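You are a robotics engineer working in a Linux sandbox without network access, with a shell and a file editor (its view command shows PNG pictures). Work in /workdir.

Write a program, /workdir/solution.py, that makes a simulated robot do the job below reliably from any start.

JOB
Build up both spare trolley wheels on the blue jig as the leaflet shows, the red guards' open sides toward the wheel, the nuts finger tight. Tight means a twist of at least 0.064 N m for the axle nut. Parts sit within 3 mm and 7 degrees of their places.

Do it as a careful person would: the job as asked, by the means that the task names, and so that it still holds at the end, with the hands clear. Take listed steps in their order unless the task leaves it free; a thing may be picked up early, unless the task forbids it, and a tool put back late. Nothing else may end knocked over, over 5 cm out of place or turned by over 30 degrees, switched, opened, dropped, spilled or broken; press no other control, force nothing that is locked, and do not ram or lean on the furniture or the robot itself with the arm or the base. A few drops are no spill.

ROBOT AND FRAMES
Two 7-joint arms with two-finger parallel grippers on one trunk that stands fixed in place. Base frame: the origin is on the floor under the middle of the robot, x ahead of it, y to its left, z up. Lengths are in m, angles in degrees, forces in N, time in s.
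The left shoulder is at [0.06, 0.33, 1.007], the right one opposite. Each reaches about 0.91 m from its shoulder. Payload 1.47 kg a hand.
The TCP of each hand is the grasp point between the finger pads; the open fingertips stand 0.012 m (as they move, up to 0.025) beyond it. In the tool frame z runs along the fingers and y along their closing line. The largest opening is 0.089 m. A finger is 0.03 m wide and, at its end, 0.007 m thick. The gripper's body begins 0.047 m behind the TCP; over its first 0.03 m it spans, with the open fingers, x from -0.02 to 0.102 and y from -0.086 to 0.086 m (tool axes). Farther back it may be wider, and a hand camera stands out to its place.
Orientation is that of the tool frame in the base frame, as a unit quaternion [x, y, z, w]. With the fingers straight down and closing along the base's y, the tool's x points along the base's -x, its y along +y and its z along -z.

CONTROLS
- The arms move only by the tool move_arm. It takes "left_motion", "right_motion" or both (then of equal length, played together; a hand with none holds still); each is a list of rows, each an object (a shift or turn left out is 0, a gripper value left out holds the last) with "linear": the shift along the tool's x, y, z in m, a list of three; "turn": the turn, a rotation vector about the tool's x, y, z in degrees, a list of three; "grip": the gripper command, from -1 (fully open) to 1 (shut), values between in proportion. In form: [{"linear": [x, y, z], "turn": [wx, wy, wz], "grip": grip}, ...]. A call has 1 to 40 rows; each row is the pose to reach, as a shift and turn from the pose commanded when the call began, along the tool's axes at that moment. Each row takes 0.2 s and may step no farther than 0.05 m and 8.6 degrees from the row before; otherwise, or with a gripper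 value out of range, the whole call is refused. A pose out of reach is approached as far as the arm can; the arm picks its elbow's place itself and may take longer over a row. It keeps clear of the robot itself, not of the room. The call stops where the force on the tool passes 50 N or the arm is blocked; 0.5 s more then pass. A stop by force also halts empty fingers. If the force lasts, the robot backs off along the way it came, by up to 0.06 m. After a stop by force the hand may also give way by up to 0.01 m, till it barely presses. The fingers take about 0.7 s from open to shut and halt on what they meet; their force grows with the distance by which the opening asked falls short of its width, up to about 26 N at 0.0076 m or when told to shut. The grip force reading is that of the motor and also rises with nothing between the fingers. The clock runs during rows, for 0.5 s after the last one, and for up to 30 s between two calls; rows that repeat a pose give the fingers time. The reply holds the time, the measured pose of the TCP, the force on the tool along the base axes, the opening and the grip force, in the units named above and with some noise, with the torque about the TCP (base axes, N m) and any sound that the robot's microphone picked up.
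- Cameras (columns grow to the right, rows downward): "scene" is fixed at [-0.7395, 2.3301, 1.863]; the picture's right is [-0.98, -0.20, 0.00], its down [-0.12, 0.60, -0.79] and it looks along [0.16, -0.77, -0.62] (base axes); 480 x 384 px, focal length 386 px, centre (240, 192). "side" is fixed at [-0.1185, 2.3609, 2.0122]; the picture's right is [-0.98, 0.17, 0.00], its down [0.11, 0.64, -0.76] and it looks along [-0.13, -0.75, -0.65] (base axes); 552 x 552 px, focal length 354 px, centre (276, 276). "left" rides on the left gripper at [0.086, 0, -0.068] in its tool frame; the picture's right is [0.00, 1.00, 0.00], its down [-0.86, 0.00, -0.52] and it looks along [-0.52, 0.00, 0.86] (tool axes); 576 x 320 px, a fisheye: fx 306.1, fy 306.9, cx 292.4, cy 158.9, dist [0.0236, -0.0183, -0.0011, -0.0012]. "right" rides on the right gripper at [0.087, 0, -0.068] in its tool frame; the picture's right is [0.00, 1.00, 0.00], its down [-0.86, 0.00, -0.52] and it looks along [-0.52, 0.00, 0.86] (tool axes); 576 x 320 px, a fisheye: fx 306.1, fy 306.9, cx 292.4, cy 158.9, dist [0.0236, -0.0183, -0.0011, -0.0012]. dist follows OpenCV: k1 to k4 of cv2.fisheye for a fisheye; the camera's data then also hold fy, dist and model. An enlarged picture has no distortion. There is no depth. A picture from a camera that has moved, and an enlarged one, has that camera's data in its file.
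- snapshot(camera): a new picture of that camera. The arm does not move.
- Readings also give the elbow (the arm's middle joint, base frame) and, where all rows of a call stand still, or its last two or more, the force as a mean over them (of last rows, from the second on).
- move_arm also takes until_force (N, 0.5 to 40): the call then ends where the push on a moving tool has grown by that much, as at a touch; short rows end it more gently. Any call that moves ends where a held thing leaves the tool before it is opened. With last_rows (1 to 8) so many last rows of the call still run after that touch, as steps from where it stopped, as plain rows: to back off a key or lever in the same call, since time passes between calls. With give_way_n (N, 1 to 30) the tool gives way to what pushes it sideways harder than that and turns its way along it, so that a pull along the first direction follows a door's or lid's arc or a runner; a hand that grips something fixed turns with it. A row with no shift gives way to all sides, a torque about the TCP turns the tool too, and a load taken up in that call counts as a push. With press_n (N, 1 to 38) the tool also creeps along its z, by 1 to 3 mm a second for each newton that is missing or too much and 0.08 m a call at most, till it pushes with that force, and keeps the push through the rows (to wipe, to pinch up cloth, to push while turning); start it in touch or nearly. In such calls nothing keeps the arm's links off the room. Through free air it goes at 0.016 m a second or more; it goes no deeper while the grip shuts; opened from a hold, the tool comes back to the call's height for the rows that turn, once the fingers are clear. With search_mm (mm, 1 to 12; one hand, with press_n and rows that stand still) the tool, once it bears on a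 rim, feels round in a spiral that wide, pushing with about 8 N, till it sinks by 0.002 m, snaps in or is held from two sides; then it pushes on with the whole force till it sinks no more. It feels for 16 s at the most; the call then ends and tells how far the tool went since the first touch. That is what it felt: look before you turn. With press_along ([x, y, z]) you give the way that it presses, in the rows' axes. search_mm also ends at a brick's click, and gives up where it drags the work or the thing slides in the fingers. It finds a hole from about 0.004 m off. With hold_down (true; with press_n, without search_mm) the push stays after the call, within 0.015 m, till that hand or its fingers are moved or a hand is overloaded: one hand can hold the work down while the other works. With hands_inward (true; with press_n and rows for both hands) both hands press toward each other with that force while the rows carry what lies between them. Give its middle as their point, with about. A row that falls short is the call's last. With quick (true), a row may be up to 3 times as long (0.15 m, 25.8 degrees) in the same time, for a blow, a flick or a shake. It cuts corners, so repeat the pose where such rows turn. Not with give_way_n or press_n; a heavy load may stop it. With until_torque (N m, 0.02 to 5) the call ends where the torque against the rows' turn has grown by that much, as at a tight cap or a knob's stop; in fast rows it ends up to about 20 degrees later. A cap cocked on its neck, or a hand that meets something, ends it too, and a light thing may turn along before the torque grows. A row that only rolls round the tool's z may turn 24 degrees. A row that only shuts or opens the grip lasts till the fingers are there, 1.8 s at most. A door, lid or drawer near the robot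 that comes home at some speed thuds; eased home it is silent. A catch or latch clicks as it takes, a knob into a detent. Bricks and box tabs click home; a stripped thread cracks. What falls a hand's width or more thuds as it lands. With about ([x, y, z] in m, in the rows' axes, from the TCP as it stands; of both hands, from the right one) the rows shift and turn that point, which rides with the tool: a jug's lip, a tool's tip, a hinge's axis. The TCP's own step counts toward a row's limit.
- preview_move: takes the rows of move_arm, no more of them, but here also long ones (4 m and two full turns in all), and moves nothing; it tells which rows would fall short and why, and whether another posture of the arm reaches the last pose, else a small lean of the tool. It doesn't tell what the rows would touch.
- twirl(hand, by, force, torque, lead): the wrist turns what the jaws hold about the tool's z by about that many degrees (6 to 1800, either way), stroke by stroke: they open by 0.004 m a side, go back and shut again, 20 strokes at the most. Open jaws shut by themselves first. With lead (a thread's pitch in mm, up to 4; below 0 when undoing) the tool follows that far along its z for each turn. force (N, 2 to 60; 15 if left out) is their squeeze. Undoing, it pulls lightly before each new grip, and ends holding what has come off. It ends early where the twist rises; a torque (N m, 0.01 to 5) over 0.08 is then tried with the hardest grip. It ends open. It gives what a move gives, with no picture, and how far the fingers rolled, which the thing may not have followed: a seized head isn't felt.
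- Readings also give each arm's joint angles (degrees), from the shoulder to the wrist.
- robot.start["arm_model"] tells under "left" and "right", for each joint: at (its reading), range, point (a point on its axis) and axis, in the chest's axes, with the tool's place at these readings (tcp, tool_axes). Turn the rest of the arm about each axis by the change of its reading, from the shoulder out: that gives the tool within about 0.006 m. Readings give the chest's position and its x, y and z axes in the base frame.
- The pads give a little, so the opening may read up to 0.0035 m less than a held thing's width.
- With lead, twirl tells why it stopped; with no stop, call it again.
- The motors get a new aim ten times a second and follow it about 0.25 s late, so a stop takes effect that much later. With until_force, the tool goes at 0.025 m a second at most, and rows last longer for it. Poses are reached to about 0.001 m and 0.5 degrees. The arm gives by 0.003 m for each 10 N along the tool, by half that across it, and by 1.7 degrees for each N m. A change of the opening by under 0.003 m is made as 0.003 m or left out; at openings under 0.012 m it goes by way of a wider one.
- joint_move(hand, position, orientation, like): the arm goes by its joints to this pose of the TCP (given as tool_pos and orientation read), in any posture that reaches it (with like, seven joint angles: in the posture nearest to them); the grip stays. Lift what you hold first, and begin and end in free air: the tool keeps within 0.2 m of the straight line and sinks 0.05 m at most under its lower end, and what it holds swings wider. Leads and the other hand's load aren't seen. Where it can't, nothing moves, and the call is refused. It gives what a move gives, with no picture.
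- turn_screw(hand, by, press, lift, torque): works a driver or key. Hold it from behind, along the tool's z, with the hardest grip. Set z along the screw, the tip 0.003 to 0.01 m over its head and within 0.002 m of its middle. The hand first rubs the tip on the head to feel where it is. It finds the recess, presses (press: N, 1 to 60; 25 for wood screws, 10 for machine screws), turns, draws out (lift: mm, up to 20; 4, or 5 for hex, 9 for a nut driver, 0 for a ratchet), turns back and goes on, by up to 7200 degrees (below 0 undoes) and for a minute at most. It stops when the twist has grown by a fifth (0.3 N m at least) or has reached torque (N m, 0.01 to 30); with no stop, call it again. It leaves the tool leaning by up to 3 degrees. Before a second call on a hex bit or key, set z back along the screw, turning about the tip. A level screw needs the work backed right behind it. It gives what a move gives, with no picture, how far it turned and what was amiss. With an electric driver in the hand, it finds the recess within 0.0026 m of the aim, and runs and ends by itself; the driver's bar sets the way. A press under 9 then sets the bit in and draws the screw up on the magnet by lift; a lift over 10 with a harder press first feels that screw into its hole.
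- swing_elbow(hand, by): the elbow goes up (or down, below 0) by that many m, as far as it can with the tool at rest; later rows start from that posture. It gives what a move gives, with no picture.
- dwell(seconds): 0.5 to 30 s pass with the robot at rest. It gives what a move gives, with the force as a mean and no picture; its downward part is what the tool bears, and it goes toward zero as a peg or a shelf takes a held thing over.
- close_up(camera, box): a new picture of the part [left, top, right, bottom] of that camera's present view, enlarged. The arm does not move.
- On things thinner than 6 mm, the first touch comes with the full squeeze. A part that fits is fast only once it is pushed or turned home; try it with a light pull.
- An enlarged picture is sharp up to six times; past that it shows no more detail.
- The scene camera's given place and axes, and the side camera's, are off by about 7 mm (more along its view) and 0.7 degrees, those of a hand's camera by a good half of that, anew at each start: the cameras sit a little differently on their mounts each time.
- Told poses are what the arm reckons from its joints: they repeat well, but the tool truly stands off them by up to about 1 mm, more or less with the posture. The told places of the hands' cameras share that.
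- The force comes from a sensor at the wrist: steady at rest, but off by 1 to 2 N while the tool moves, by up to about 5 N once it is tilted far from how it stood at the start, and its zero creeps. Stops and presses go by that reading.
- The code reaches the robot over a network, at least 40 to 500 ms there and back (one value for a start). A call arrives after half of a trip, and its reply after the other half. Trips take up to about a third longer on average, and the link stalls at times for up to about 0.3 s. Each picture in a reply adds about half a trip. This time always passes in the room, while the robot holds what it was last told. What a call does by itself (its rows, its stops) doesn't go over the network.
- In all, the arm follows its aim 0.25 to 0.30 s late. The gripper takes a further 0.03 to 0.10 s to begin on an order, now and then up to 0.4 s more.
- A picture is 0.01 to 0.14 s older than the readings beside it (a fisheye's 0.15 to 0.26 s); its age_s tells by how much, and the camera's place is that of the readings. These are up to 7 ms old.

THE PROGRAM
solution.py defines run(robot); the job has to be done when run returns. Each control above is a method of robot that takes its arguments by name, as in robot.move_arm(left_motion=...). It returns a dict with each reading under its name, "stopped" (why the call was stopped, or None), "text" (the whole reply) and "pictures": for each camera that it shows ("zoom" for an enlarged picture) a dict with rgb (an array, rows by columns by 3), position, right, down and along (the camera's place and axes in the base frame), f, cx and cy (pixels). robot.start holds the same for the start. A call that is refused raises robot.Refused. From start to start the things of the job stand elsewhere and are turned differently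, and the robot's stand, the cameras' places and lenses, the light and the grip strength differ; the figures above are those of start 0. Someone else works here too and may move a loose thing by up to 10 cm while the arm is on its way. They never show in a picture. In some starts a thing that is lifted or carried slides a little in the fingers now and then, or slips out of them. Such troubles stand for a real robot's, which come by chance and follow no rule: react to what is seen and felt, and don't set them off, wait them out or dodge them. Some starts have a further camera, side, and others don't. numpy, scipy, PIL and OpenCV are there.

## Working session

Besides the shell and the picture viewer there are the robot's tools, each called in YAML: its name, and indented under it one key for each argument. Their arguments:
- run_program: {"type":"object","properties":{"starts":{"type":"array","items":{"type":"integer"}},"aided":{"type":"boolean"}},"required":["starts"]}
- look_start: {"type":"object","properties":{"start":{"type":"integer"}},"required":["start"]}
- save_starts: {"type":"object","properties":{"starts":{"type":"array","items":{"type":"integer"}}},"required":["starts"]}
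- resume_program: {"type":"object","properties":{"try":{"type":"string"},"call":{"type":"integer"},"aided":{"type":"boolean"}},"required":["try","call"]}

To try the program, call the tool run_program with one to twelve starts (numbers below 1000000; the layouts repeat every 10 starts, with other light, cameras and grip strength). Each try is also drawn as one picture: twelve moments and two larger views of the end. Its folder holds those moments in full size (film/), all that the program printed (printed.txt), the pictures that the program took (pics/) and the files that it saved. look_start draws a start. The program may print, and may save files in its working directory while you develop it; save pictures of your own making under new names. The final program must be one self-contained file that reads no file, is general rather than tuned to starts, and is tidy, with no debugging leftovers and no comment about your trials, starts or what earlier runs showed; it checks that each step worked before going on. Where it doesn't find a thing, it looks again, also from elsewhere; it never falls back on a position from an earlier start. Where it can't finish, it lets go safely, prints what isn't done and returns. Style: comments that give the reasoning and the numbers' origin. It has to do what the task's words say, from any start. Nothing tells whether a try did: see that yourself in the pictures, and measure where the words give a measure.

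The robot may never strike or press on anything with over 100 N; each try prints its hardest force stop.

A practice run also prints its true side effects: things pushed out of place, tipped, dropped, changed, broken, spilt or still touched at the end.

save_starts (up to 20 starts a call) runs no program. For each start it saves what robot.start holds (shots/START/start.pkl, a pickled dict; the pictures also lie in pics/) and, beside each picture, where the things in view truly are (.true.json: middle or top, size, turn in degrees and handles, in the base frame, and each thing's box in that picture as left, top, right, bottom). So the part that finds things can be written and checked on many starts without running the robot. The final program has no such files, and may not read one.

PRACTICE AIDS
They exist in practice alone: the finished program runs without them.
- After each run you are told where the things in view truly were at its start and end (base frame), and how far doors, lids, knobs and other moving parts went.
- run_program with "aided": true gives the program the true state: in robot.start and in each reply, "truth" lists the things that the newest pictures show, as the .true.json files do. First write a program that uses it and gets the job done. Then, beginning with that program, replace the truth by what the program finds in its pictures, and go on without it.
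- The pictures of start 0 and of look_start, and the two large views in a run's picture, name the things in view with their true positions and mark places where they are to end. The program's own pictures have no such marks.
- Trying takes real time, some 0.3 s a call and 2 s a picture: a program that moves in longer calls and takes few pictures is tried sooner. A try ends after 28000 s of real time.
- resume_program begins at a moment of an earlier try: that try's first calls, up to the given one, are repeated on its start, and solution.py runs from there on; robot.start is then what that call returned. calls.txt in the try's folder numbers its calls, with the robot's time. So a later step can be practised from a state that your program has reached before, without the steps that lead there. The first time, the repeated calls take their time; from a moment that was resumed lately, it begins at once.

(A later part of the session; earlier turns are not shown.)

View /workdir/scratch/a.png

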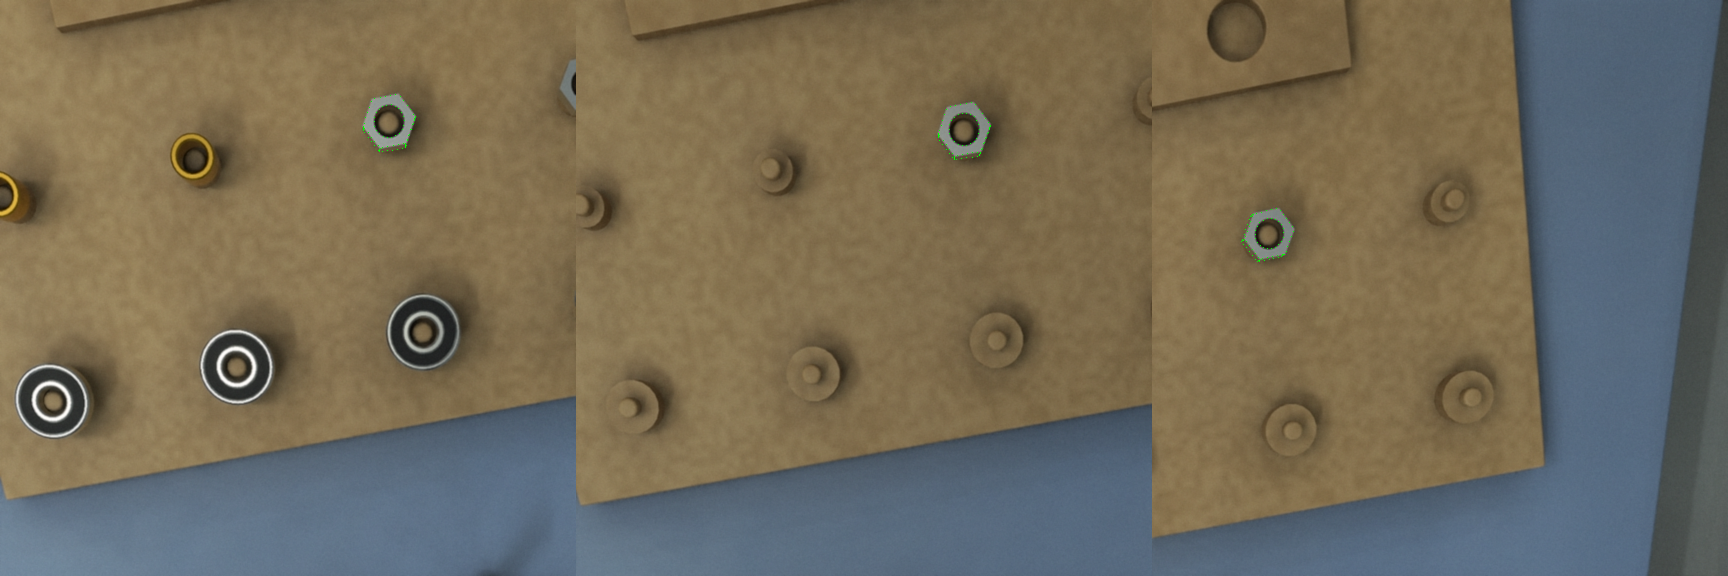

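```bash
cd /workdir; ls; ls src scratch runs; wc -l src/*
```

```text
__pycache__
build.sh
pics
runs
scratch
shots
solution.py
src
start0
runs:
002_start1
003_start0
004_start0
005_start0
006_start0
007_start0
008_start0
009_start0
011_start0
011_start1
011_start2
011_start3
011_start4
011_start5
011_start6
011_start7
011_start8
011_start9
012_start6
013_start7
014_start12
014_start14
014_start19
014_start26
014_start35
015_start12
015_start14
015_start19
015_start26
015_start35
016_start40
016_start49

scratch:
a.png
b.png
base.py
brief.sh
dev.py
geo.py
lib.py
m0.png
m5.png
mont.py
mont2.py
o1.txt
o2.txt
old_plan.py
t1.py
t10.py
t11.py
t12.py
t13.py
t14.py
t14_12.pkl
t14_19.pkl
t15.py
t2.py
t3.py
t4.py
t5.py
t6.py
t7.py
t8.py
t9.py
x1.py
x2.py
x3.py
x4.py
x5.py
x6.py
x7.py
x8.py
x9.py
xcommon.py

src:
a_head.py
b_view.py
c_shapes.py
d_arm.py
e_plan.py
g_job.py
   40 src/a_head.py
  281 src/b_view.py
   26 src/c_shapes.py
  261 src/d_arm.py
  135 src/e_plan.py
  327 src/g_job.py
 1070 total
```

```bash
cd /workdir; cat build.sh; cat src/a_head.py src/b_view.py src/c_shapes.py
```

```text
#!/bin/bash
# ./build.sh -> final; ./build.sh dev -> with logging; ./build.sh scratch/xN.py -> experiment.  Lines ending in "# DEV" are dropped from the final.
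cd /workdir
if [ "$1" = dev ]; then cat src/*.py scratch/dev.py > solution.py
elif [ -n "$1" ]; then cat src/*.py $1 scratch/dev.py > solution.py
else cat src/*.py | grep -v '# DEV$' > solution.py; fi
python3 -m py_compile solution.py
import collections
import functools
import itertools

import cv2
import numpy as np
from scipy import ndimage
from scipy.optimize import least_squares
from scipy.spatial.transform import Rotation

MM = 0.001
UP = np.array([0.0, 0.0, 1.0])
BENCH = 0.74  # a first guess of the bench's height, for looking only: every part's height is measured


def rot(vector):
    """Rotation matrix of a rotation vector in radians."""
    return Rotation.from_rotvec(vector).as_matrix()


def rot_z(degrees):
    return rot(UP * np.radians(degrees))


def unit(v):
    return v / np.maximum(np.linalg.norm(v, axis=-1, keepdims=True), 1e-12)


def wrap(angle, period=360.0):
    return (angle + period / 2) % period - period / 2


def at_height(point, z):
    return np.array([point[0], point[1], z])


def apart(a, b):
    """Distance of two points in plan."""
    return float(np.hypot(a[0] - b[0], a[1] - b[1]))


# ---------------------------------------------------------------- pictures

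MAP_BORDER = 260  # pixels: the farthest that an outline is shifted over a picture
SURE, LIKELY = 0.45, 0.35  # a part that is there shows 50 to 95 % of its edges; clutter bears out some 30 %


class View:
    """A picture with its camera's place and axes (columns: right, down, along)."""

    def __init__(self, picture, place, axes, blind=()):
        self.rgb = picture["rgb"]
        self.focal = np.array([picture["f"], picture.get("fy", picture["f"])])
        self.centre = np.array([picture["cx"], picture["cy"]])
        self.dist = picture.get("dist")
        self.place, self.axes = place, axes
        self.blind = blind  # boxes (centre, axes, half sizes) that hide things: the fingers

    def _bend(self, angle):
        return 1 + sum(k * angle ** (2 * i + 2) for i, k in enumerate(self.dist))

    def project(self, points):
        q = (np.asarray(points) - self.place) @ self.axes
        if self.dist is None:
            return q[..., :2] / np.maximum(q[..., 2:], 1e-6) * self.focal + self.centre
        off_axis = np.maximum(np.hypot(q[..., 0], q[..., 1]), 1e-12)
        angle = np.minimum(np.arctan2(off_axis, q[..., 2]), 1.4)
        return q[..., :2] * (angle * self._bend(angle) / off_axis)[..., None] * self.focal + self.centre

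    def rays(self, pixels):
        m = (np.asarray(pixels, float) - self.centre) / self.focal
        depth = np.ones(m.shape[:-1])
        if self.dist is not None:
            bent = angle = np.maximum(np.linalg.norm(m, axis=-1), 1e-9)
            for _ in range(8):
                angle = bent / self._bend(angle)
            depth = bent / np.tan(angle)
        return unit(np.concatenate([m, depth[..., None]], -1)) @ self.axes.T

    def on_level(self, pixels, z):
        d = self.rays(pixels)
        return self.place + d * ((z - self.place[2]) / d[..., 2:])

    def shows(self, points, margin=3):
        """Which points lie in the picture and are not behind a finger."""
        uv = self.project(points)
        seen = ((uv > margin) & (uv < np.array(self.rgb.shape[1::-1]) - 1 - margin)).all(-1)
        for centre, axes, half in self.blind:
            eye, d = (self.place - centre) @ axes, (points - self.place) @ axes
            d = np.where(abs(d) < 1e-9, 1e-9, d)
            a, b = (-half - eye) / d, (half - eye) / d
            enter, leave = np.minimum(a, b).max(-1), np.maximum(a, b).min(-1)
            seen &= ~((enter < leave) & (enter < 1) & (leave > 0))
        return seen

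    def colours(self, points):
        return pick_pixels(self.rgb.astype(np.float32), self.project(points))

    def blurred_slopes(self, blur):
        """Colour gradients along columns and rows, in units of the picture's grain.

        The square root evens out the contrast of dark and bright parts."""
        tone = cv2.GaussianBlur(np.sqrt(self.rgb.astype(np.float32) + 4), (0, 0), blur)
        du, dv = (cv2.Sobel(tone, -1, a, 1 - a) / 8 for a in (1, 0))
        grain = np.median(np.sqrt((du ** 2 + dv ** 2).sum(-1))) + 0.003
        return du / grain, dv / grain

    def slopes(self):
        return self.blurred_slopes(1.0)

    def edge_maps(self):
        """For each of 12 directions, how clearly an edge crosses it at each pixel (0 to 1)."""
        du, dv = self.blurred_slopes(1.5)
        uu, uv, vv = (du * du).sum(-1), (du * dv).sum(-1), (dv * dv).sum(-1)
        power = uu + vv + 1e-9
        weight = np.sqrt(power) / (np.sqrt(power) + 4.0)
        shares = [(uu * np.cos(a) ** 2 + uv * np.sin(2 * a) + vv * np.sin(a) ** 2) / power
                  for a in np.arange(12) * np.pi / 12]
        return [np.pad((weight * share ** 3).astype(np.float32), MAP_BORDER) for share in shares]


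def pick_pixels(image, uv):
    """Interpolated picture values at an array of pixel places."""
    flat = uv.reshape(-1, 2)
    planes = np.moveaxis(np.atleast_3d(image), -1, 0)
    values = [ndimage.map_coordinates(p, flat.T[::-1], order=1, mode="nearest") for p in planes]
    return np.stack(values, -1).reshape(uv.shape[:-1] + (-1,))


# ---------------------------------------------------------------- edge models

def hex_radius(x, y):
    """Half the width across flats of the hexagon through (x, y); its flats face the x axis."""
    return np.maximum(abs(x), abs(x) * 0.5 + abs(y) * np.sqrt(0.75))


class Shape:
    """A part as its edges, in mm about its own z axis, from its foot.

    Each body is a closed outline of (radius, height) corners.  A third entry "hex" makes that
    corner a hexagon of this half width across flats; "plain" marks a corner that shows no edge."""

    def __init__(self, *bodies):
        self.bodies = [[(c[0] * MM, c[1] * MM, c[2] if len(c) > 2 else "round") for c in b] for b in bodies]
        self.radius = max(c[0] for b in self.bodies for c in b)
        self.height = max(c[1] for b in self.bodies for c in b)
        self.six_sided = any(c[2] == "hex" for b in self.bodies for c in b)

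    def contains(self, p):
        radii = {False: np.hypot(p[..., 0], p[..., 1]), True: hex_radius(p[..., 0], p[..., 1])}
        z, solid = p[..., 2], False
        for body in self.bodies:
            odd = np.zeros(z.shape, bool)  # crossings of the outline on the way outward
            for (r0, z0, k0), (r1, z1, k1) in zip(body, body[1:] + body[:1]):
                if z0 != z1:
                    wall = r0 + (z - z0) * (r1 - r0) / (z1 - z0)
                    odd ^= ((z0 > z) != (z1 > z)) & (radii[k0 == k1 == "hex"] < wall)
            solid = solid | odd
        return solid

    def edges(self, eye, pitch):
        """Points and directions, every pitch or so, of the edges in sight from eye."""
        runs = []

        def line(a, b):
            n = int(np.linalg.norm(b - a) / pitch) + 1
            runs.append((a + (b - a) * ((np.arange(n) + 0.5) / n)[:, None], np.tile(unit(b - a), (n, 1))))

        def around(r, z, angle):
            return np.stack([r * np.cos(angle), r * np.sin(angle), np.full_like(angle, z)], -1)

        corners = np.radians(np.arange(30.0, 391.0, 60.0))
        for body in self.bodies:
            for (r, z, kind), (r1, z1, kind1) in zip(body, body[1:] + body[:1]):
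                if kind == "hex":
                    ring = around(r / np.sqrt(0.75), z, corners)
                    for a, b in zip(ring, ring[1:]):
                        line(a, b)
                        if kind1 == "hex" and z1 != z:
                            line(a, at_height(a, z1))
                elif kind == "round" and r > 0:
                    angle = np.linspace(0, 2 * np.pi, int(2 * np.pi * r / pitch) + 6, endpoint=False)
                    runs.append((around(r, z, angle), around(1.0, 0.0, angle + np.pi / 2)))
                if "hex" not in (kind, kind1) and r == r1 > 0 and z1 > z and np.hypot(*eye[:2]) > r:
                    grazing = np.arctan2(eye[1], eye[0]) + np.arccos(r / np.hypot(*eye[:2])) * np.array([-1, 1])
                    for a in around(r, z, grazing):
                        line(a, at_height(a, z1))
        points, tangents = (np.concatenate(x) for x in zip(*runs))
        steps = np.geomspace(0.2 * MM, 2 * self.radius + self.height, 40)
        hidden = self.contains(points[:, None] + unit(eye - points)[:, None] * steps[:, None]).any(1)
        return points[~hidden], tangents[~hidden]


def outline(view, shape, place, axes, gap=5.0):
    """The shape's edges that the view shows, gap pixels apart: own points and picture normals."""
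    pitch = gap * np.linalg.norm(place - view.place) / view.focal[0]
    points, tangents = shape.edges((view.place - place) @ axes, pitch)
    keep = view.shows(points @ axes.T + place)
    points, tangents = points[keep], tangents[keep]
    along = unit(view.project((points + 1e-5 * tangents) @ axes.T + place) - view.project(points @ axes.T + place))
    return points, along[:, ::-1] * [1, -1]


def slide_over(view, guess, place, reach):
    """Shift the outline of the guess, put at place, by up to reach (m); the best place and its score."""
    axes = guess.axes
    points, normals = outline(view, guess.shape, place, axes)
    if len(points) < 12:
        return place, 0.0
    maps = view.edge_maps
    span = min(int(reach * view.focal[0] / np.linalg.norm(place - view.place)) + 2, MAP_BORDER)
    uv = np.rint(view.project(points @ axes.T + place)).astype(int) + MAP_BORDER - span
    ways = np.rint(np.arctan2(normals[:, 1], normals[:, 0]) / np.pi * len(maps)).astype(int) % len(maps)
    score = sum(maps[w][v:v + 2 * span + 1, u:u + 2 * span + 1] for (u, v), w in zip(uv, ways)) / len(uv)
    dv, du = np.unravel_index(score.argmax(), score.shape)
    middle = points.mean(0) @ axes.T + place
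    return place + view.on_level(view.project(middle) + [du - span, dv - span], middle[2]) - middle, score.max()


def nearest_edges(view, uv, normals, span):
    """The picture's edge within span pixels along each normal: its offset and clearness (0 to 1)."""
    t = np.arange(-span - 0.5, span + 0.51, 0.5)
    du, dv = (pick_pixels(g, uv[:, None] + normals[:, None] * t[:, None]) for g in view.slopes)
    nu, nv = normals[:, None, :1], normals[:, None, 1:]
    across, along = np.linalg.norm(du * nu + dv * nv, axis=-1), np.linalg.norm(dv * nu - du * nv, axis=-1)
    mid = across[:, 1:-1]
    peak = (mid >= across[:, :-2]) & (mid > across[:, 2:]) & (along[:, 1:-1] < 0.5 * mid)
    clear = peak * mid ** 2 / (mid ** 2 + 4.0 ** 2)
    rows, k = np.arange(len(uv)), (clear * np.exp(-(t[1:-1] / span) ** 2)).argmax(1)
    a, b, c = (across[rows, k + i] for i in range(3))
    return t[k + 1] + 0.25 * np.clip((a - c) / np.minimum(a - 2 * b + c, -1e-9), -2, 2), clear[rows, k]


class Fit:
    """Where a shape is: its foot and its axes, and the share and number of its edge points that were seen."""

    def __init__(self, shape, place, axes=np.eye(3), support=0.0, evidence=0.0):
        self.shape, self.place, self.axes, self.support, self.evidence = shape, place, axes, support, evidence

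    @property
    def yaw(self):
        return float(np.degrees(np.arctan2(self.axes[1, 0], self.axes[0, 0])))

    @property
    def tilt(self):
        return float(np.degrees(np.arccos(np.clip(self.axes[2, 2], -1, 1))))

    @property
    def middle(self):
        return self.place + self.axes[:, 2] * self.shape.height / 2

    @property
    def top(self):
        return self.place + self.axes[:, 2] * self.shape.height

    def moved(self, shift=0.0, turn=np.eye(3)):
        """The same shifted, and turned about its middle."""
        return self.out_of(self.middle - turn @ self.middle + shift, turn)

    def out_of(self, place, axes):
        """From the frame with this place and axes to the base frame."""
        return Fit(self.shape, place + axes @ self.place, axes @ self.axes, self.support, self.evidence)

    def into(self, place, axes):
        return self.out_of(-axes.T @ place, axes.T)


def refine(views, guess, slack, start=None):
    """Draw a shape's edges onto those of the pictures, beginning at the place start.

    The result is held to the guess within the slack: sideways and in height (m), and in tilt (degrees)."""
    shape, tilt = guess.shape, np.radians(slack[2])
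    slack = np.array([slack[0], slack[0], slack[1], tilt, tilt, float(shape.six_sided)]) + 1e-9
    x, support = np.r_[np.zeros(3) if start is None else start - guess.place, np.zeros(3)], 0.0

    def pose(x):
        return guess.place + x[:3], guess.axes @ rot(x[3:])

    def pixels(view, points, x):
        place, axes = pose(x)
        return view.project(points @ axes.T + place)

    for span in (4, 3, 2, 2):
        slopes, offsets, clears = [], [], []
        for view in views:
            points, normals = outline(view, shape, *pose(x), gap=3.0)
            if len(points):
                uv = pixels(view, points, x)
                offset, clear = nearest_edges(view, uv, normals, span)
                slopes.append(np.stack([((pixels(view, points, x + d) - uv) * normals).sum(1) / 1e-6
                                        for d in np.eye(6) * 1e-6], 1))
                offsets.append(offset)
                clears.append(clear)
        if sum(map(len, offsets)) < 12:
            return Fit(shape, guess.place, guess.axes)
        slope, offset, clear = np.concatenate(slopes), np.concatenate(offsets), np.concatenate(clears)
        miss = np.zeros_like(offset)
        for _ in range(6):
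            # Errors of neighbouring points go together, so all of them count as some 30 of half a pixel.
            weight = clear / (1 + (miss / (0.3 * span)) ** 2) ** 2 * 120 / len(offset)
            step = np.linalg.solve((slope.T * weight) @ slope + np.diag(slack ** -2.0),
                                   slope.T @ (weight * offset) - x / slack ** 2)
            miss = offset - slope @ step
        x, support = x + step, float(np.mean(clear * (abs(miss) < 1.0)))
    return Fit(shape, *pose(x), support, support * len(offset))


def locate(view, guesses, reach, slack):
    """Find a shape in one picture within reach (m) of one of these guesses; the three likeliest are refined."""
    trials = sorted((slide_over(view, g, g.place, reach) + (g,) for g in guesses), key=lambda trial: -trial[1])
    fits = [refine([view], guess, slack, slide_over(view, guess, place, min(reach, 2 * MM))[0])
            for place, score, guess in trials[:3] if score > 0.2]
    return max(fits, key=lambda fit: fit.support, default=Fit(guesses[0].shape, guesses[0].place, guesses[0].axes))


def variants(fit, rises=(0,), spins=(0,), along=UP):
    """Guesses round a fit: raised by so many mm (moving in the direction along), and spun by so many degrees."""
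    return [fit.moved(along / along[2] * rise * MM, rot(fit.axes[:, 2] * np.radians(spin)))
            for rise in rises for spin in (spins if fit.shape.six_sided else (0,))]

# ---------------------------------------------------------------- the parts
# Sizes in mm, measured in enlarged pictures from several sides (M8 bolt, 608 bearing).

def turned_over(body, height):
    return [(c[0], height - c[1]) + tuple(c[2:]) for c in reversed(body)]


_GUARD = [(4.2, 0.6), (4.8, 0), (25, 0), (26, 1), (26, 9), (23.75, 9), (23.75, 2), (7, 2), (7, 3), (4.8, 3),
          (4.2, 2.4)]
_WHEEL_TOP = [(45, 19.5), (42, 24, "plain"), (35, 24), (32, 24), (32, 15), (14.5, 15), (14.5, 24), (12.15, 24),
              (11.2, 23), (11.2, 17), (7.3, 17), (6.5, 16.2)]
_TIP = [(4, 39.9), (3, 42.2), (0, 42.2)]

BOLT = Shape([(0, 0), (6.5, 0, "hex"), (6.5, 4.9, "hex"), (0, 4.9)], [(0, 4.9), (4, 4.9, "plain"), (4, 28)] + _TIP)
BOLT_END = Shape([(0, 35.5), (4, 35.5, "plain")] + _TIP)
GUARD_UP = Shape(_GUARD)
GUARD_DOWN = Shape(turned_over(_GUARD, 9))
BEARING = Shape([(4.2, 0, "plain"), (11, 0, "plain"), (11, 6.5), (10.5, 7), (9.9, 7), (9.4, 6.5), (6.2, 6.5),
                 (5.7, 7), (4.7, 7), (4.2, 6.5)])
SPACER = Shape([(4.2, 0, "plain"), (6.2, 0.3), (6.2, 9.5), (5.7, 10), (4.7, 10), (4.2, 9.4)])
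NUT = Shape([(4.25, 0, "plain"), (6.5, 0, "hex"), (6.5, 6.4, "hex"), (4.25, 6.4)])
WHEEL = Shape([(6.5, 0, "plain"), (42, 0, "plain"), (45, 4.5)] + _WHEEL_TOP)
SOCKET = Shape([(0, 0), (15.93, 0, "plain"), (15.93, 9.5), (15.43, 10), (6.7, 10, "hex"), (6.7, 5, "plain"), (0, 5)])
PEG = Shape([(0, 0), (4, 0), (4, 10), (0, 10)])
PARTS = WHEEL, GUARD_UP, GUARD_DOWN, BEARING, BOLT, SPACER, NUT
```

```bash
cd /workdir; cat src/d_arm.py src/e_plan.py
```

```text
# ---------------------------------------------------------------- the arms

CRUISE = BENCH + 0.11  # with the TCP this high the fingers pass 20 mm over a bolt in the jig


class Trouble(Exception):
    """A step did not go as planned."""


class Slipped(Trouble):
    """The held part is gone from the fingers."""


def hand_axes(heading, lean):
    """Fingers down, their tips leaning by lean toward heading; the camera is on that side.

    So the wrist is in the middle of its range, and a leaning hand has its camera on top."""
    return rot_z(heading) @ rot([0, -np.radians(lean), 0]) @ np.diag([1.0, -1.0, -1.0])


def finger_length(opening):
    """How far the fingertips stand beyond the TCP: they swing on 55 mm links (fitted to touches)."""
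    return np.sqrt(0.055 ** 2 - (opening / 2 - 0.009) ** 2) - 0.0298


def finger_corner(opening):
    """The fingertips' rear corner in the tool frame (they are 30 mm wide): a leaning hand's lowest point."""
    return np.array([-0.015, 0.0, finger_length(opening)])


def grip_for(opening):
    return float(np.clip(1 - (opening + 0.0008) / 0.045, -1, 1))


@functools.lru_cache
def hand_points(opening):
    """Points on the hand's outside in the tool frame, read off pictures of one hand taken by the other."""
    def grid(x, y, z):
        return np.array(list(itertools.product(x, y, z)))

    pad, tip, wide = opening / 2, finger_length(opening), np.linspace(-1, 1, 9)
    knuckle = np.linspace([0, pad + 0.018, tip - 0.042], [0, 0.052 + 0.39 * opening, -0.042], 6)
    half = np.vstack([grid(0.015 * wide, [pad, pad + 0.004, pad + 0.007], tip - np.arange(0, 0.04, 0.005)),
                      grid([-0.008, 0, 0.008], [pad + 0.013], tip - np.arange(0.012, 0.04, 0.005)),
                      knuckle + [0.007, 0, 0], knuckle - [0.007, 0, 0],
                      grid(0.027 * wide, np.linspace(0, 0.05, 7), [-0.037]),  # body
                      grid([-0.036, 0.036], [0, 0.025, 0.05], [-0.08, -0.11, -0.14, -0.17]),
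                      grid([-0.059], [0, 0.01, 0.02], [-0.074, -0.087, -0.1, -0.113]),  # box on its back
                      grid([0.07, 0.09, 0.107], [0, 0.015], [-0.062, -0.08, -0.098])])  # camera
    return np.vstack([half, half * [1, -1, 1]])


class Arm:
    """One arm with its camera.  It keeps track of the commanded pose, which rows start from."""

    def __init__(self, robot, side):
        self.robot, self.side, self.reply = robot, side, robot.start
        self.outward = 1 if side == "left" else -1  # the sign of y on this arm's side
        self.shoulder = np.array(robot.start["chest position"]) + robot.start["arm_model"][side]["point"][0]
        self.lens = robot.start["pictures"][side]
        place, axes = self.told_camera(self.lens)
        self.mount = self.axes.T @ (place - self.place), self.axes.T @ axes
        self.mount_error = np.zeros(6)  # shift and turn of the true camera, in the told one's axes
        self.pads_middle = 0.0  # where along the tool's y the fingers really meet
        self.at_rest = False
        self.restart_aim()

    def read(self, name):
        return np.array(self.reply[f"{self.side}_{name}"])

    @property
    def place(self):
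        return self.read("tool_pos")

    @property
    def axes(self):
        return Rotation.from_quat(self.read("orientation")).as_matrix()

    @property
    def opening(self):
        return float(self.read("opening"))

    def heading_to(self, point):
        return float(np.degrees(np.arctan2(point[1] - self.shoulder[1], point[0] - self.shoulder[0])))

    def wrist(self, place, axes):
        """The wrist's middle: by arm_model 0.247 m behind the TCP and 0.076 m off the tool's axis."""
        behind = place - 0.247 * axes[:, 2]
        inward = self.shoulder - behind
        return behind + 0.076 * unit(inward - axes[:, 2] * (inward @ axes[:, 2]))

    def spare_reach(self, place, axes):
        """How far the elbow is from straight; upper arm and forearm span 0.649 m."""
        return 0.649 - np.linalg.norm(self.wrist(place, axes) - self.shoulder)

    def least_lean(self, point):
        """The lean that the hand needs to have its TCP at point."""
        return next((lean for lean in range(3, 60)
                     if self.spare_reach(point, hand_axes(self.heading_to(point), lean)) > 0.008), 60)

    # -- moving

    def restart_aim(self):
        self.aim, self.aim_axes, self.aim_count = self.place, self.axes, 1

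    def take(self, reply):
        self.reply = reply
        self.restart_aim()
        return reply

    def play(self, poses, grip=None, **options):
        """Run through poses, a row each; True if a touch that was asked for ended it."""
        self.at_rest = False
        for first in range(0, len(poses), 40):
            part = poses[first:first + 40]
            rows = [{"linear": (self.aim_axes.T @ (place - self.aim)).tolist(),
                     "turn": Rotation.from_matrix(self.aim_axes.T @ axes).as_rotvec(degrees=True).tolist(),
                     **({} if grip is None else {"grip": grip})} for place, axes in part]
            self.reply = self.robot.move_arm(**{self.side + "_motion": rows}, **options)
            self.aim, self.aim_axes = part[-1]
            stop = self.reply["stopped"] or ""
            if stop or "press_n" in options or np.linalg.norm(self.place - self.aim) > 3 * MM:
                self.restart_aim()
            else:
                # Each pose is reached with a chance error of some 0.3 mm: average these out of the aim.
                self.aim_count = min(self.aim_count + 1, 6)
                self.aim = self.aim + (self.place - self.aim) / self.aim_count
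                turn = Rotation.from_matrix(self.axes @ self.aim_axes.T).as_rotvec()
                self.aim_axes = rot(turn / self.aim_count) @ self.aim_axes
            if "left the tool" in stop:
                raise Slipped("the part slipped out of the fingers")
            if stop and not options:
                raise Trouble(f"the {self.side} arm met something")
            if stop:
                return True
        return False

    def go(self, *targets, step=0.03, rest=2, **options):
        """Straight lines through targets (place, axes); rest rows let the arm and its camera settle."""
        poses, (place, axes) = [], (self.aim, self.aim_axes)
        for goal, goal_axes in targets:
            turn = Rotation.from_matrix(goal_axes @ axes.T).as_rotvec()
            count = int(max(np.linalg.norm(goal - place) / step, np.degrees(np.linalg.norm(turn)) / 8)) + 1
            poses += [(place + (goal - place) * k / count, rot(turn * k / count) @ axes) for k in range(1, count + 1)]
            place, axes = goal, goal_axes
        return self.play(poses + poses[-1:] * rest, **options)

    def shift(self, by, **options):
        return self.go((self.aim + by, self.aim_axes), **options)

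    def travel(self, place, axes, height=CRUISE, **options):
        """Up to height (of the TCP), across, and down to the pose."""
        ends = [(at_height(self.aim, height), self.aim_axes)] if self.aim[2] < height else []
        ends += [(at_height(place, height), axes)] if place[2] < height else []
        self.go(*ends, (place, axes), **options)
        if np.linalg.norm(self.place - place) > 5 * MM:
            raise Trouble(f"the {self.side} arm fell short")

    def lower(self, depth, force, step=1.2 * MM):
        """Straight down until a touch; True if there was one.  The arm goes on for 0.25 s after it, so
        at 6 mm/s and its stiffness of 3.3 N/mm the push grows by 5 N more at most."""
        return self.shift(-UP * depth, step=step, rest=0, until_force=force)

    def set_fingers(self, opening):
        self.play([(self.aim, self.aim_axes)] * 2, grip=grip_for(opening))

    def rest(self, first_move=False):
        """To the rest pose, high and to the arm's own side, in a posture with the elbow swung inward.

        That keeps the forearm off the wall; along rows the elbow wanders, so it is set anew here."""
        place, axes = at_height(self.shoulder + [0.5, 0, 0], 1.02), hand_axes(0, 0)
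        if self.at_rest:
            return
        if not first_move:
            self.travel(place, axes, rest=0)
        self.take(self.robot.joint_move(hand=self.side, position=place.tolist(),
                                        orientation=Rotation.from_matrix(axes).as_quat().tolist(),
                                        like=[-25 * self.outward, 5, 20 * self.outward, 110, 0, 70, -5 * self.outward]))
        self.at_rest = True

    # -- looking

    @staticmethod
    def told_camera(picture):
        u, _, v = np.linalg.svd(np.array([picture["right"], picture["down"], picture["along"]], float).T)
        return np.array(picture["position"], float), u @ v

    def finger_boxes(self):
        """The fingers as boxes, with 1 mm to spare: 7 mm thick at the end, 12 mm from 20 mm behind it."""
        boxes, tip = [], finger_length(self.opening)
        for sign, (back, thick) in itertools.product((-1, 1), ((0.0, 0.007), (0.02, 0.012))):
            middle = [0, self.pads_middle + sign * (self.opening + thick + MM) / 2, tip - back - 0.04]
            boxes.append((self.place + self.axes @ middle, self.axes, np.array([0.016, thick / 2 + MM, 0.041])))
        return boxes

    def view_of(self, picture, told=None):
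        place, axes = told or self.told_camera(picture)
        return View(picture, place + axes @ self.mount_error[:3], axes @ rot(self.mount_error[3:]), self.finger_boxes())

    def wide_view(self):
        return self.view_of(self.robot.snapshot(camera=self.side)["pictures"][self.side])

    def close_picture(self, point, radius):
        """An enlarged picture of what lies within radius of point; 96 px is the sixfold one."""
        view = self.view_of(self.lens, (self.place + self.axes @ self.mount[0], self.axes @ self.mount[1]))
        size = np.array(view.rgb.shape[1::-1])
        half = int(np.clip(radius / np.linalg.norm(point - view.place) * view.focal[0], 48, size.min() / 2))
        u, v = np.clip(view.project(point), half, size - half).astype(int).tolist()
        return self.robot.close_up(camera=self.side, box=[u - half, v - half, u + half, v + half])["pictures"]["zoom"]

    def close_view(self, point, radius):
        return self.view_of(self.close_picture(point, radius))

    def feel_height(self, point, opening):
        """Touch a level surface at point with the fingers' corners, until two touches agree."""
        axes = hand_axes(self.heading_to(point), self.least_lean(point + UP * 0.025 + 0.015 * unit(point - self.shoulder)))
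        self.go((point + UP * 0.02 - axes @ finger_corner(opening), axes), grip=grip_for(opening))
        heights = []
        while len(heights) < 5 and self.lower(0.042, 4):
            heights.append((self.place + self.axes @ finger_corner(self.opening))[2])
            self.shift(UP * 3 * MM, rest=1)
            if len(heights) > 1 and abs(heights[-1] - heights[-2]) < 0.4 * MM:
                return np.mean(heights[-2:])
        raise Trouble("the jig could not be felt")

    def calibrate(self, socket):
        """Find how the camera really sits, and return the socket's true place.

        Shifted views of the socket give the camera's turn, turned views its offset from the tool's axis.
        No view can tell its offset along that axis, so a touch on the socket's top settles that."""
        heading, sights = self.heading_to(socket.place), []

        def misses(x, height):
            gaps = [(c + a @ (x[:3] + rot(x[3:6]) @ q) - x[6:], a @ unit(q)) for c, a, q in sights]
            # A fit is good to 0.15 mm across the line of sight, and a fifth as good along it.
            return np.concatenate([(gap - 0.8 * ray * (ray @ gap)) / (0.15 * MM) for gap, ray in gaps]
                                  + [x[:3] / 0.005, x[3:6] / 0.007, [(x[8] - height) / (0.1 * MM)]])

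        def solve(height):
            x = least_squares(misses, np.r_[self.mount_error, socket.top], x_scale=MM, args=(height,)).x
            self.mount_error = x[:6]
            print('calib', (x * 1000).round(2), (misses(x, height)[:-7] * 0.15).round(2)) if len(sights) > 5 else 0  # DEV
            return socket.moved(x[6:] - socket.top)

        for turn, back, aside, above in ((0, 40, 0, 140), (0, 55, 0, 55), (0, 35, 35, 50), (0, 35, -35, 50),
                                         (50, 30, 0, 50), (100, 30, 0, 50), (150, 30, 0, 50)):
            self.go((socket.top + rot_z(heading) @ [-back, aside, above] * MM,
                     hand_axes(heading + turn * self.outward, 0)), grip=-1)
            picture = self.close_picture(socket.top, 0.03)
            view = self.view_of(picture)
            rises = range(-6, 7, 2) if sights else range(-18, 19, 3)
            fit = locate(view, variants(socket, rises, along=socket.top - view.place), 0.016, (0.02, 0.02, 0))
            dbg(view, [fit], 'cal')  # DEV
            if fit.support > LIKELY:
                sights.append((*self.told_camera(picture), view.axes.T @ (fit.top - view.place)))
                socket = solve(fit.top[2])
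        if len(sights) < 5:
            raise Trouble(f"the {self.side} camera could not be calibrated")
        self.go((self.aim, hand_axes(heading + 75 * self.outward, 0)), rest=0)
        return solve(self.feel_height(socket.top, 0.02))

# ---------------------------------------------------------------- the bench

WALL_GAP = 0.04  # from the bench's right edge to the wall beside it (felt with the hand)
CELL = 0.04  # the search tries each shape once in each such square; an enlarged picture holds 3 by 3 of them
LEVELS = (0, 9, 18)  # mm over the bench: parts stand on it, on the boards or on their pegs


class Plan:
    """A wide picture redrawn as a map of the bench, 1 mm to the pixel; rows run along x, columns along y."""

    def __init__(self, view):
        self.corner = at_height(view.place - [0.2, 0.36, 0], BENCH)
        self.points = self.corner + np.moveaxis(np.mgrid[:480, :720, :1][..., 0], 0, -1) * MM
        seen = view.shows(self.points)
        uv = view.project(self.points).astype(np.float32)
        tone = np.log(cv2.GaussianBlur(cv2.remap(view.rgb, uv, None, cv2.INTER_LINEAR), (0, 0), 1.3) + 8.0)
        # The top is the bluest large thing in view, whatever the colour cast.  In these logarithms grey
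        # lies 0.45 below it and the boards' wood 1.3.
        blueness = tone[..., 2] - tone[..., 0]
        blueness -= np.percentile(blueness[seen & (self.points[..., 0] > 0.52)], 80)
        wood = seen & (blueness < -0.9) & (tone[..., 0] - tone[..., 1] < 0.6)
        labels, _ = ndimage.label(ndimage.binary_opening(seen & (blueness > -0.17), iterations=2))
        self.blue = labels == np.argmax([0, *np.bincount(labels.ravel())[1:]])
        self.top = self.blue | ndimage.binary_opening(wood, iterations=5)
        self.near_top = ndimage.distance_transform_edt(~self.top) * MM < CELL

    def right_edge(self):
        """The y at which the top ends on the right; fingers hide that edge in some rows."""
        return self.corner[1] + np.percentile(self.top.argmax(1)[self.top.any(1)], 25) * MM

    def on_bench(self, point):
        """False for the floor, the next bench and the leaflet with its pictures of parts."""
        return self.near_top[tuple(np.clip(((point - self.corner) / MM).astype(int)[:2], 0, (479, 719)))]

    def free_spots(self):
        """Bare places, with their distance to the nearest thing or edge."""
        room = ndimage.distance_transform_edt(np.pad(self.blue, 1))[1:-1, 1:-1] * MM
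        return [(p, r) for p, r in zip(self.points[::15, ::15].reshape(-1, 3), room[::15, ::15].ravel()) if r > 0.03]


class Bench:
    """The two arms, and what they have seen of the bench."""

    def __init__(self, robot):
        self.left, self.right = self.arms = Arm(robot, "left"), Arm(robot, "right")
        self.loose = []  # parts still to be fitted
        self.fixed = []  # sockets, fitted parts and emptied pegs
        self.free = {}  # bare places, as seen from each lookout
        self.wall = -np.inf

    def make_way_for(self, arm):
        for other in self.arms:
            if other is not arm:
                other.rest()
        return arm

    def found(self, shape):
        return sorted((part for part in self.loose if part.shape is shape), key=lambda part: -part.support)

    def note(self, fit, view):
        """Keep a find, unless a thing with more edges to show for it lies on the same line of sight.

        A bearing's inner ring, for one, passes for a spacer."""
        def in_line(thing):
            return np.linalg.norm(np.cross(unit(fit.middle - view.place), thing.middle - fit.middle)) < 0.015

        rivals = list(filter(in_line, self.loose))
        if not any(map(in_line, self.fixed)) and all(fit.evidence > rival.evidence for rival in rivals):
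            self.loose = [part for part in self.loose if part not in rivals] + [fit]
            dbg(view, [fit], 'find', False)  # DEV

    def scan(self, view, cell, shapes):
        ray = unit(cell - view.place)
        for shape in shapes:
            guess = Fit(shape, view.on_level(view.project(cell), BENCH + shape.height / 2) - UP * shape.height / 2)
            levels = LEVELS if shape.radius > 0.01 else LEVELS[1:2]  # a small part looks the same at all of them
            fit = locate(view, variants(guess, levels, range(0, 60, 15), ray), 0.6 * CELL, (0.03, 0.004, 0))
            if fit.support > SURE:
                self.note(fit, view)

    def sweep(self, shapes, near, shift=0.0):
        """Look the bench over for these shapes, beginning round the point near; yields after each picture.

        From 0.36 m up, each lookout has two rows of three tiles in the part of the picture that the fingers
        leave clear.  With a shift, all is seen from elsewhere and under other glints."""
        def squares(middle, size, rows):
            return sorted((middle + size * np.array([x, y, 0]) for x in rows for y in (-1, 0, 1)),
                          key=lambda square: apart(square, near))

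        shift = np.array([0.4, 1, 0]) * shift
        blocks = [(np.array([x, y, BENCH + 0.015]) + shift, np.array([eye, max(y, -0.32), BENCH + 0.36]) + shift, lean)
                  for x, eye, lean in ((0.61, 0.64, 17), (0.85, 0.77, 31)) for y in (-0.42, -0.06, 0.3)]
        for middle, eye, lean in sorted(blocks, key=lambda block: apart(block[0], near)):
            arm, axes = self.make_way_for(self.left if eye[1] > 0.1 else self.right), hand_axes(0, lean)
            arm.travel(eye - axes @ arm.mount[0], axes, step=0.04, grip=-1)
            plan = Plan(arm.wide_view())
            self.free[round(eye[0], 1), round(eye[1], 1)] = plan.free_spots()
            if eye[1] < -0.2:
                self.wall = plan.right_edge() - WALL_GAP
                print('wall', self.wall)  # DEV
            for tile in squares(middle, 3 * CELL, (-0.5, 0.5)):
                cells = list(filter(plan.on_bench, squares(tile, CELL, (-1, 0, 1))))
                if cells:
                    view = arm.close_view(tile, 2 * CELL)
                    for cell in cells:
                        self.scan(view, cell, shapes)
                    yield

    def search(self, shapes, near, enough):
        """Sweep until enough() holds, from other lookouts if need be."""
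        return enough() or any(enough() for shift in (0.0, 0.05) for _ in self.sweep(shapes, near, shift))

    def clears(self, arm, place, axes, opening, spare=()):
        """Whether the hand at this pose, and on its way down there, keeps off the wall and off other things.

        The forearm's end reaches 0.086 m round the wrist's middle (felt on the wall)."""
        points = hand_points(opening) @ axes.T + place
        if min(points[:, 1].min(), arm.wrist(place, axes)[1] - 0.086) < self.wall + 0.008:
            return False
        for thing in self.loose + self.fixed:
            if all(apart(thing.middle, spot) > 0.008 for spot in spare):
                low = points[points[:, 2] < max(thing.top[2], thing.place[2]) + 0.003]
                if (np.linalg.norm(low[:, :2] - thing.middle[:2], axis=1) < thing.shape.radius + 0.004).any():
                    return False
        return True

    def free_spot(self, radius, near):
        """A bare place for a part of this radius; the jig is blue too, so it is told by its sockets."""
        spots = [spot for spot, room in itertools.chain(*self.free.values()) if room > radius + 0.025
                 and all(apart(spot, thing.place) > radius + (0.095 if thing.shape is SOCKET else thing.shape.radius + 0.025)
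                         for thing in self.loose + self.fixed)]
        if not spots:
            raise Trouble("there is no free place on the bench")
        return min(spots, key=lambda spot: apart(spot, near))
```

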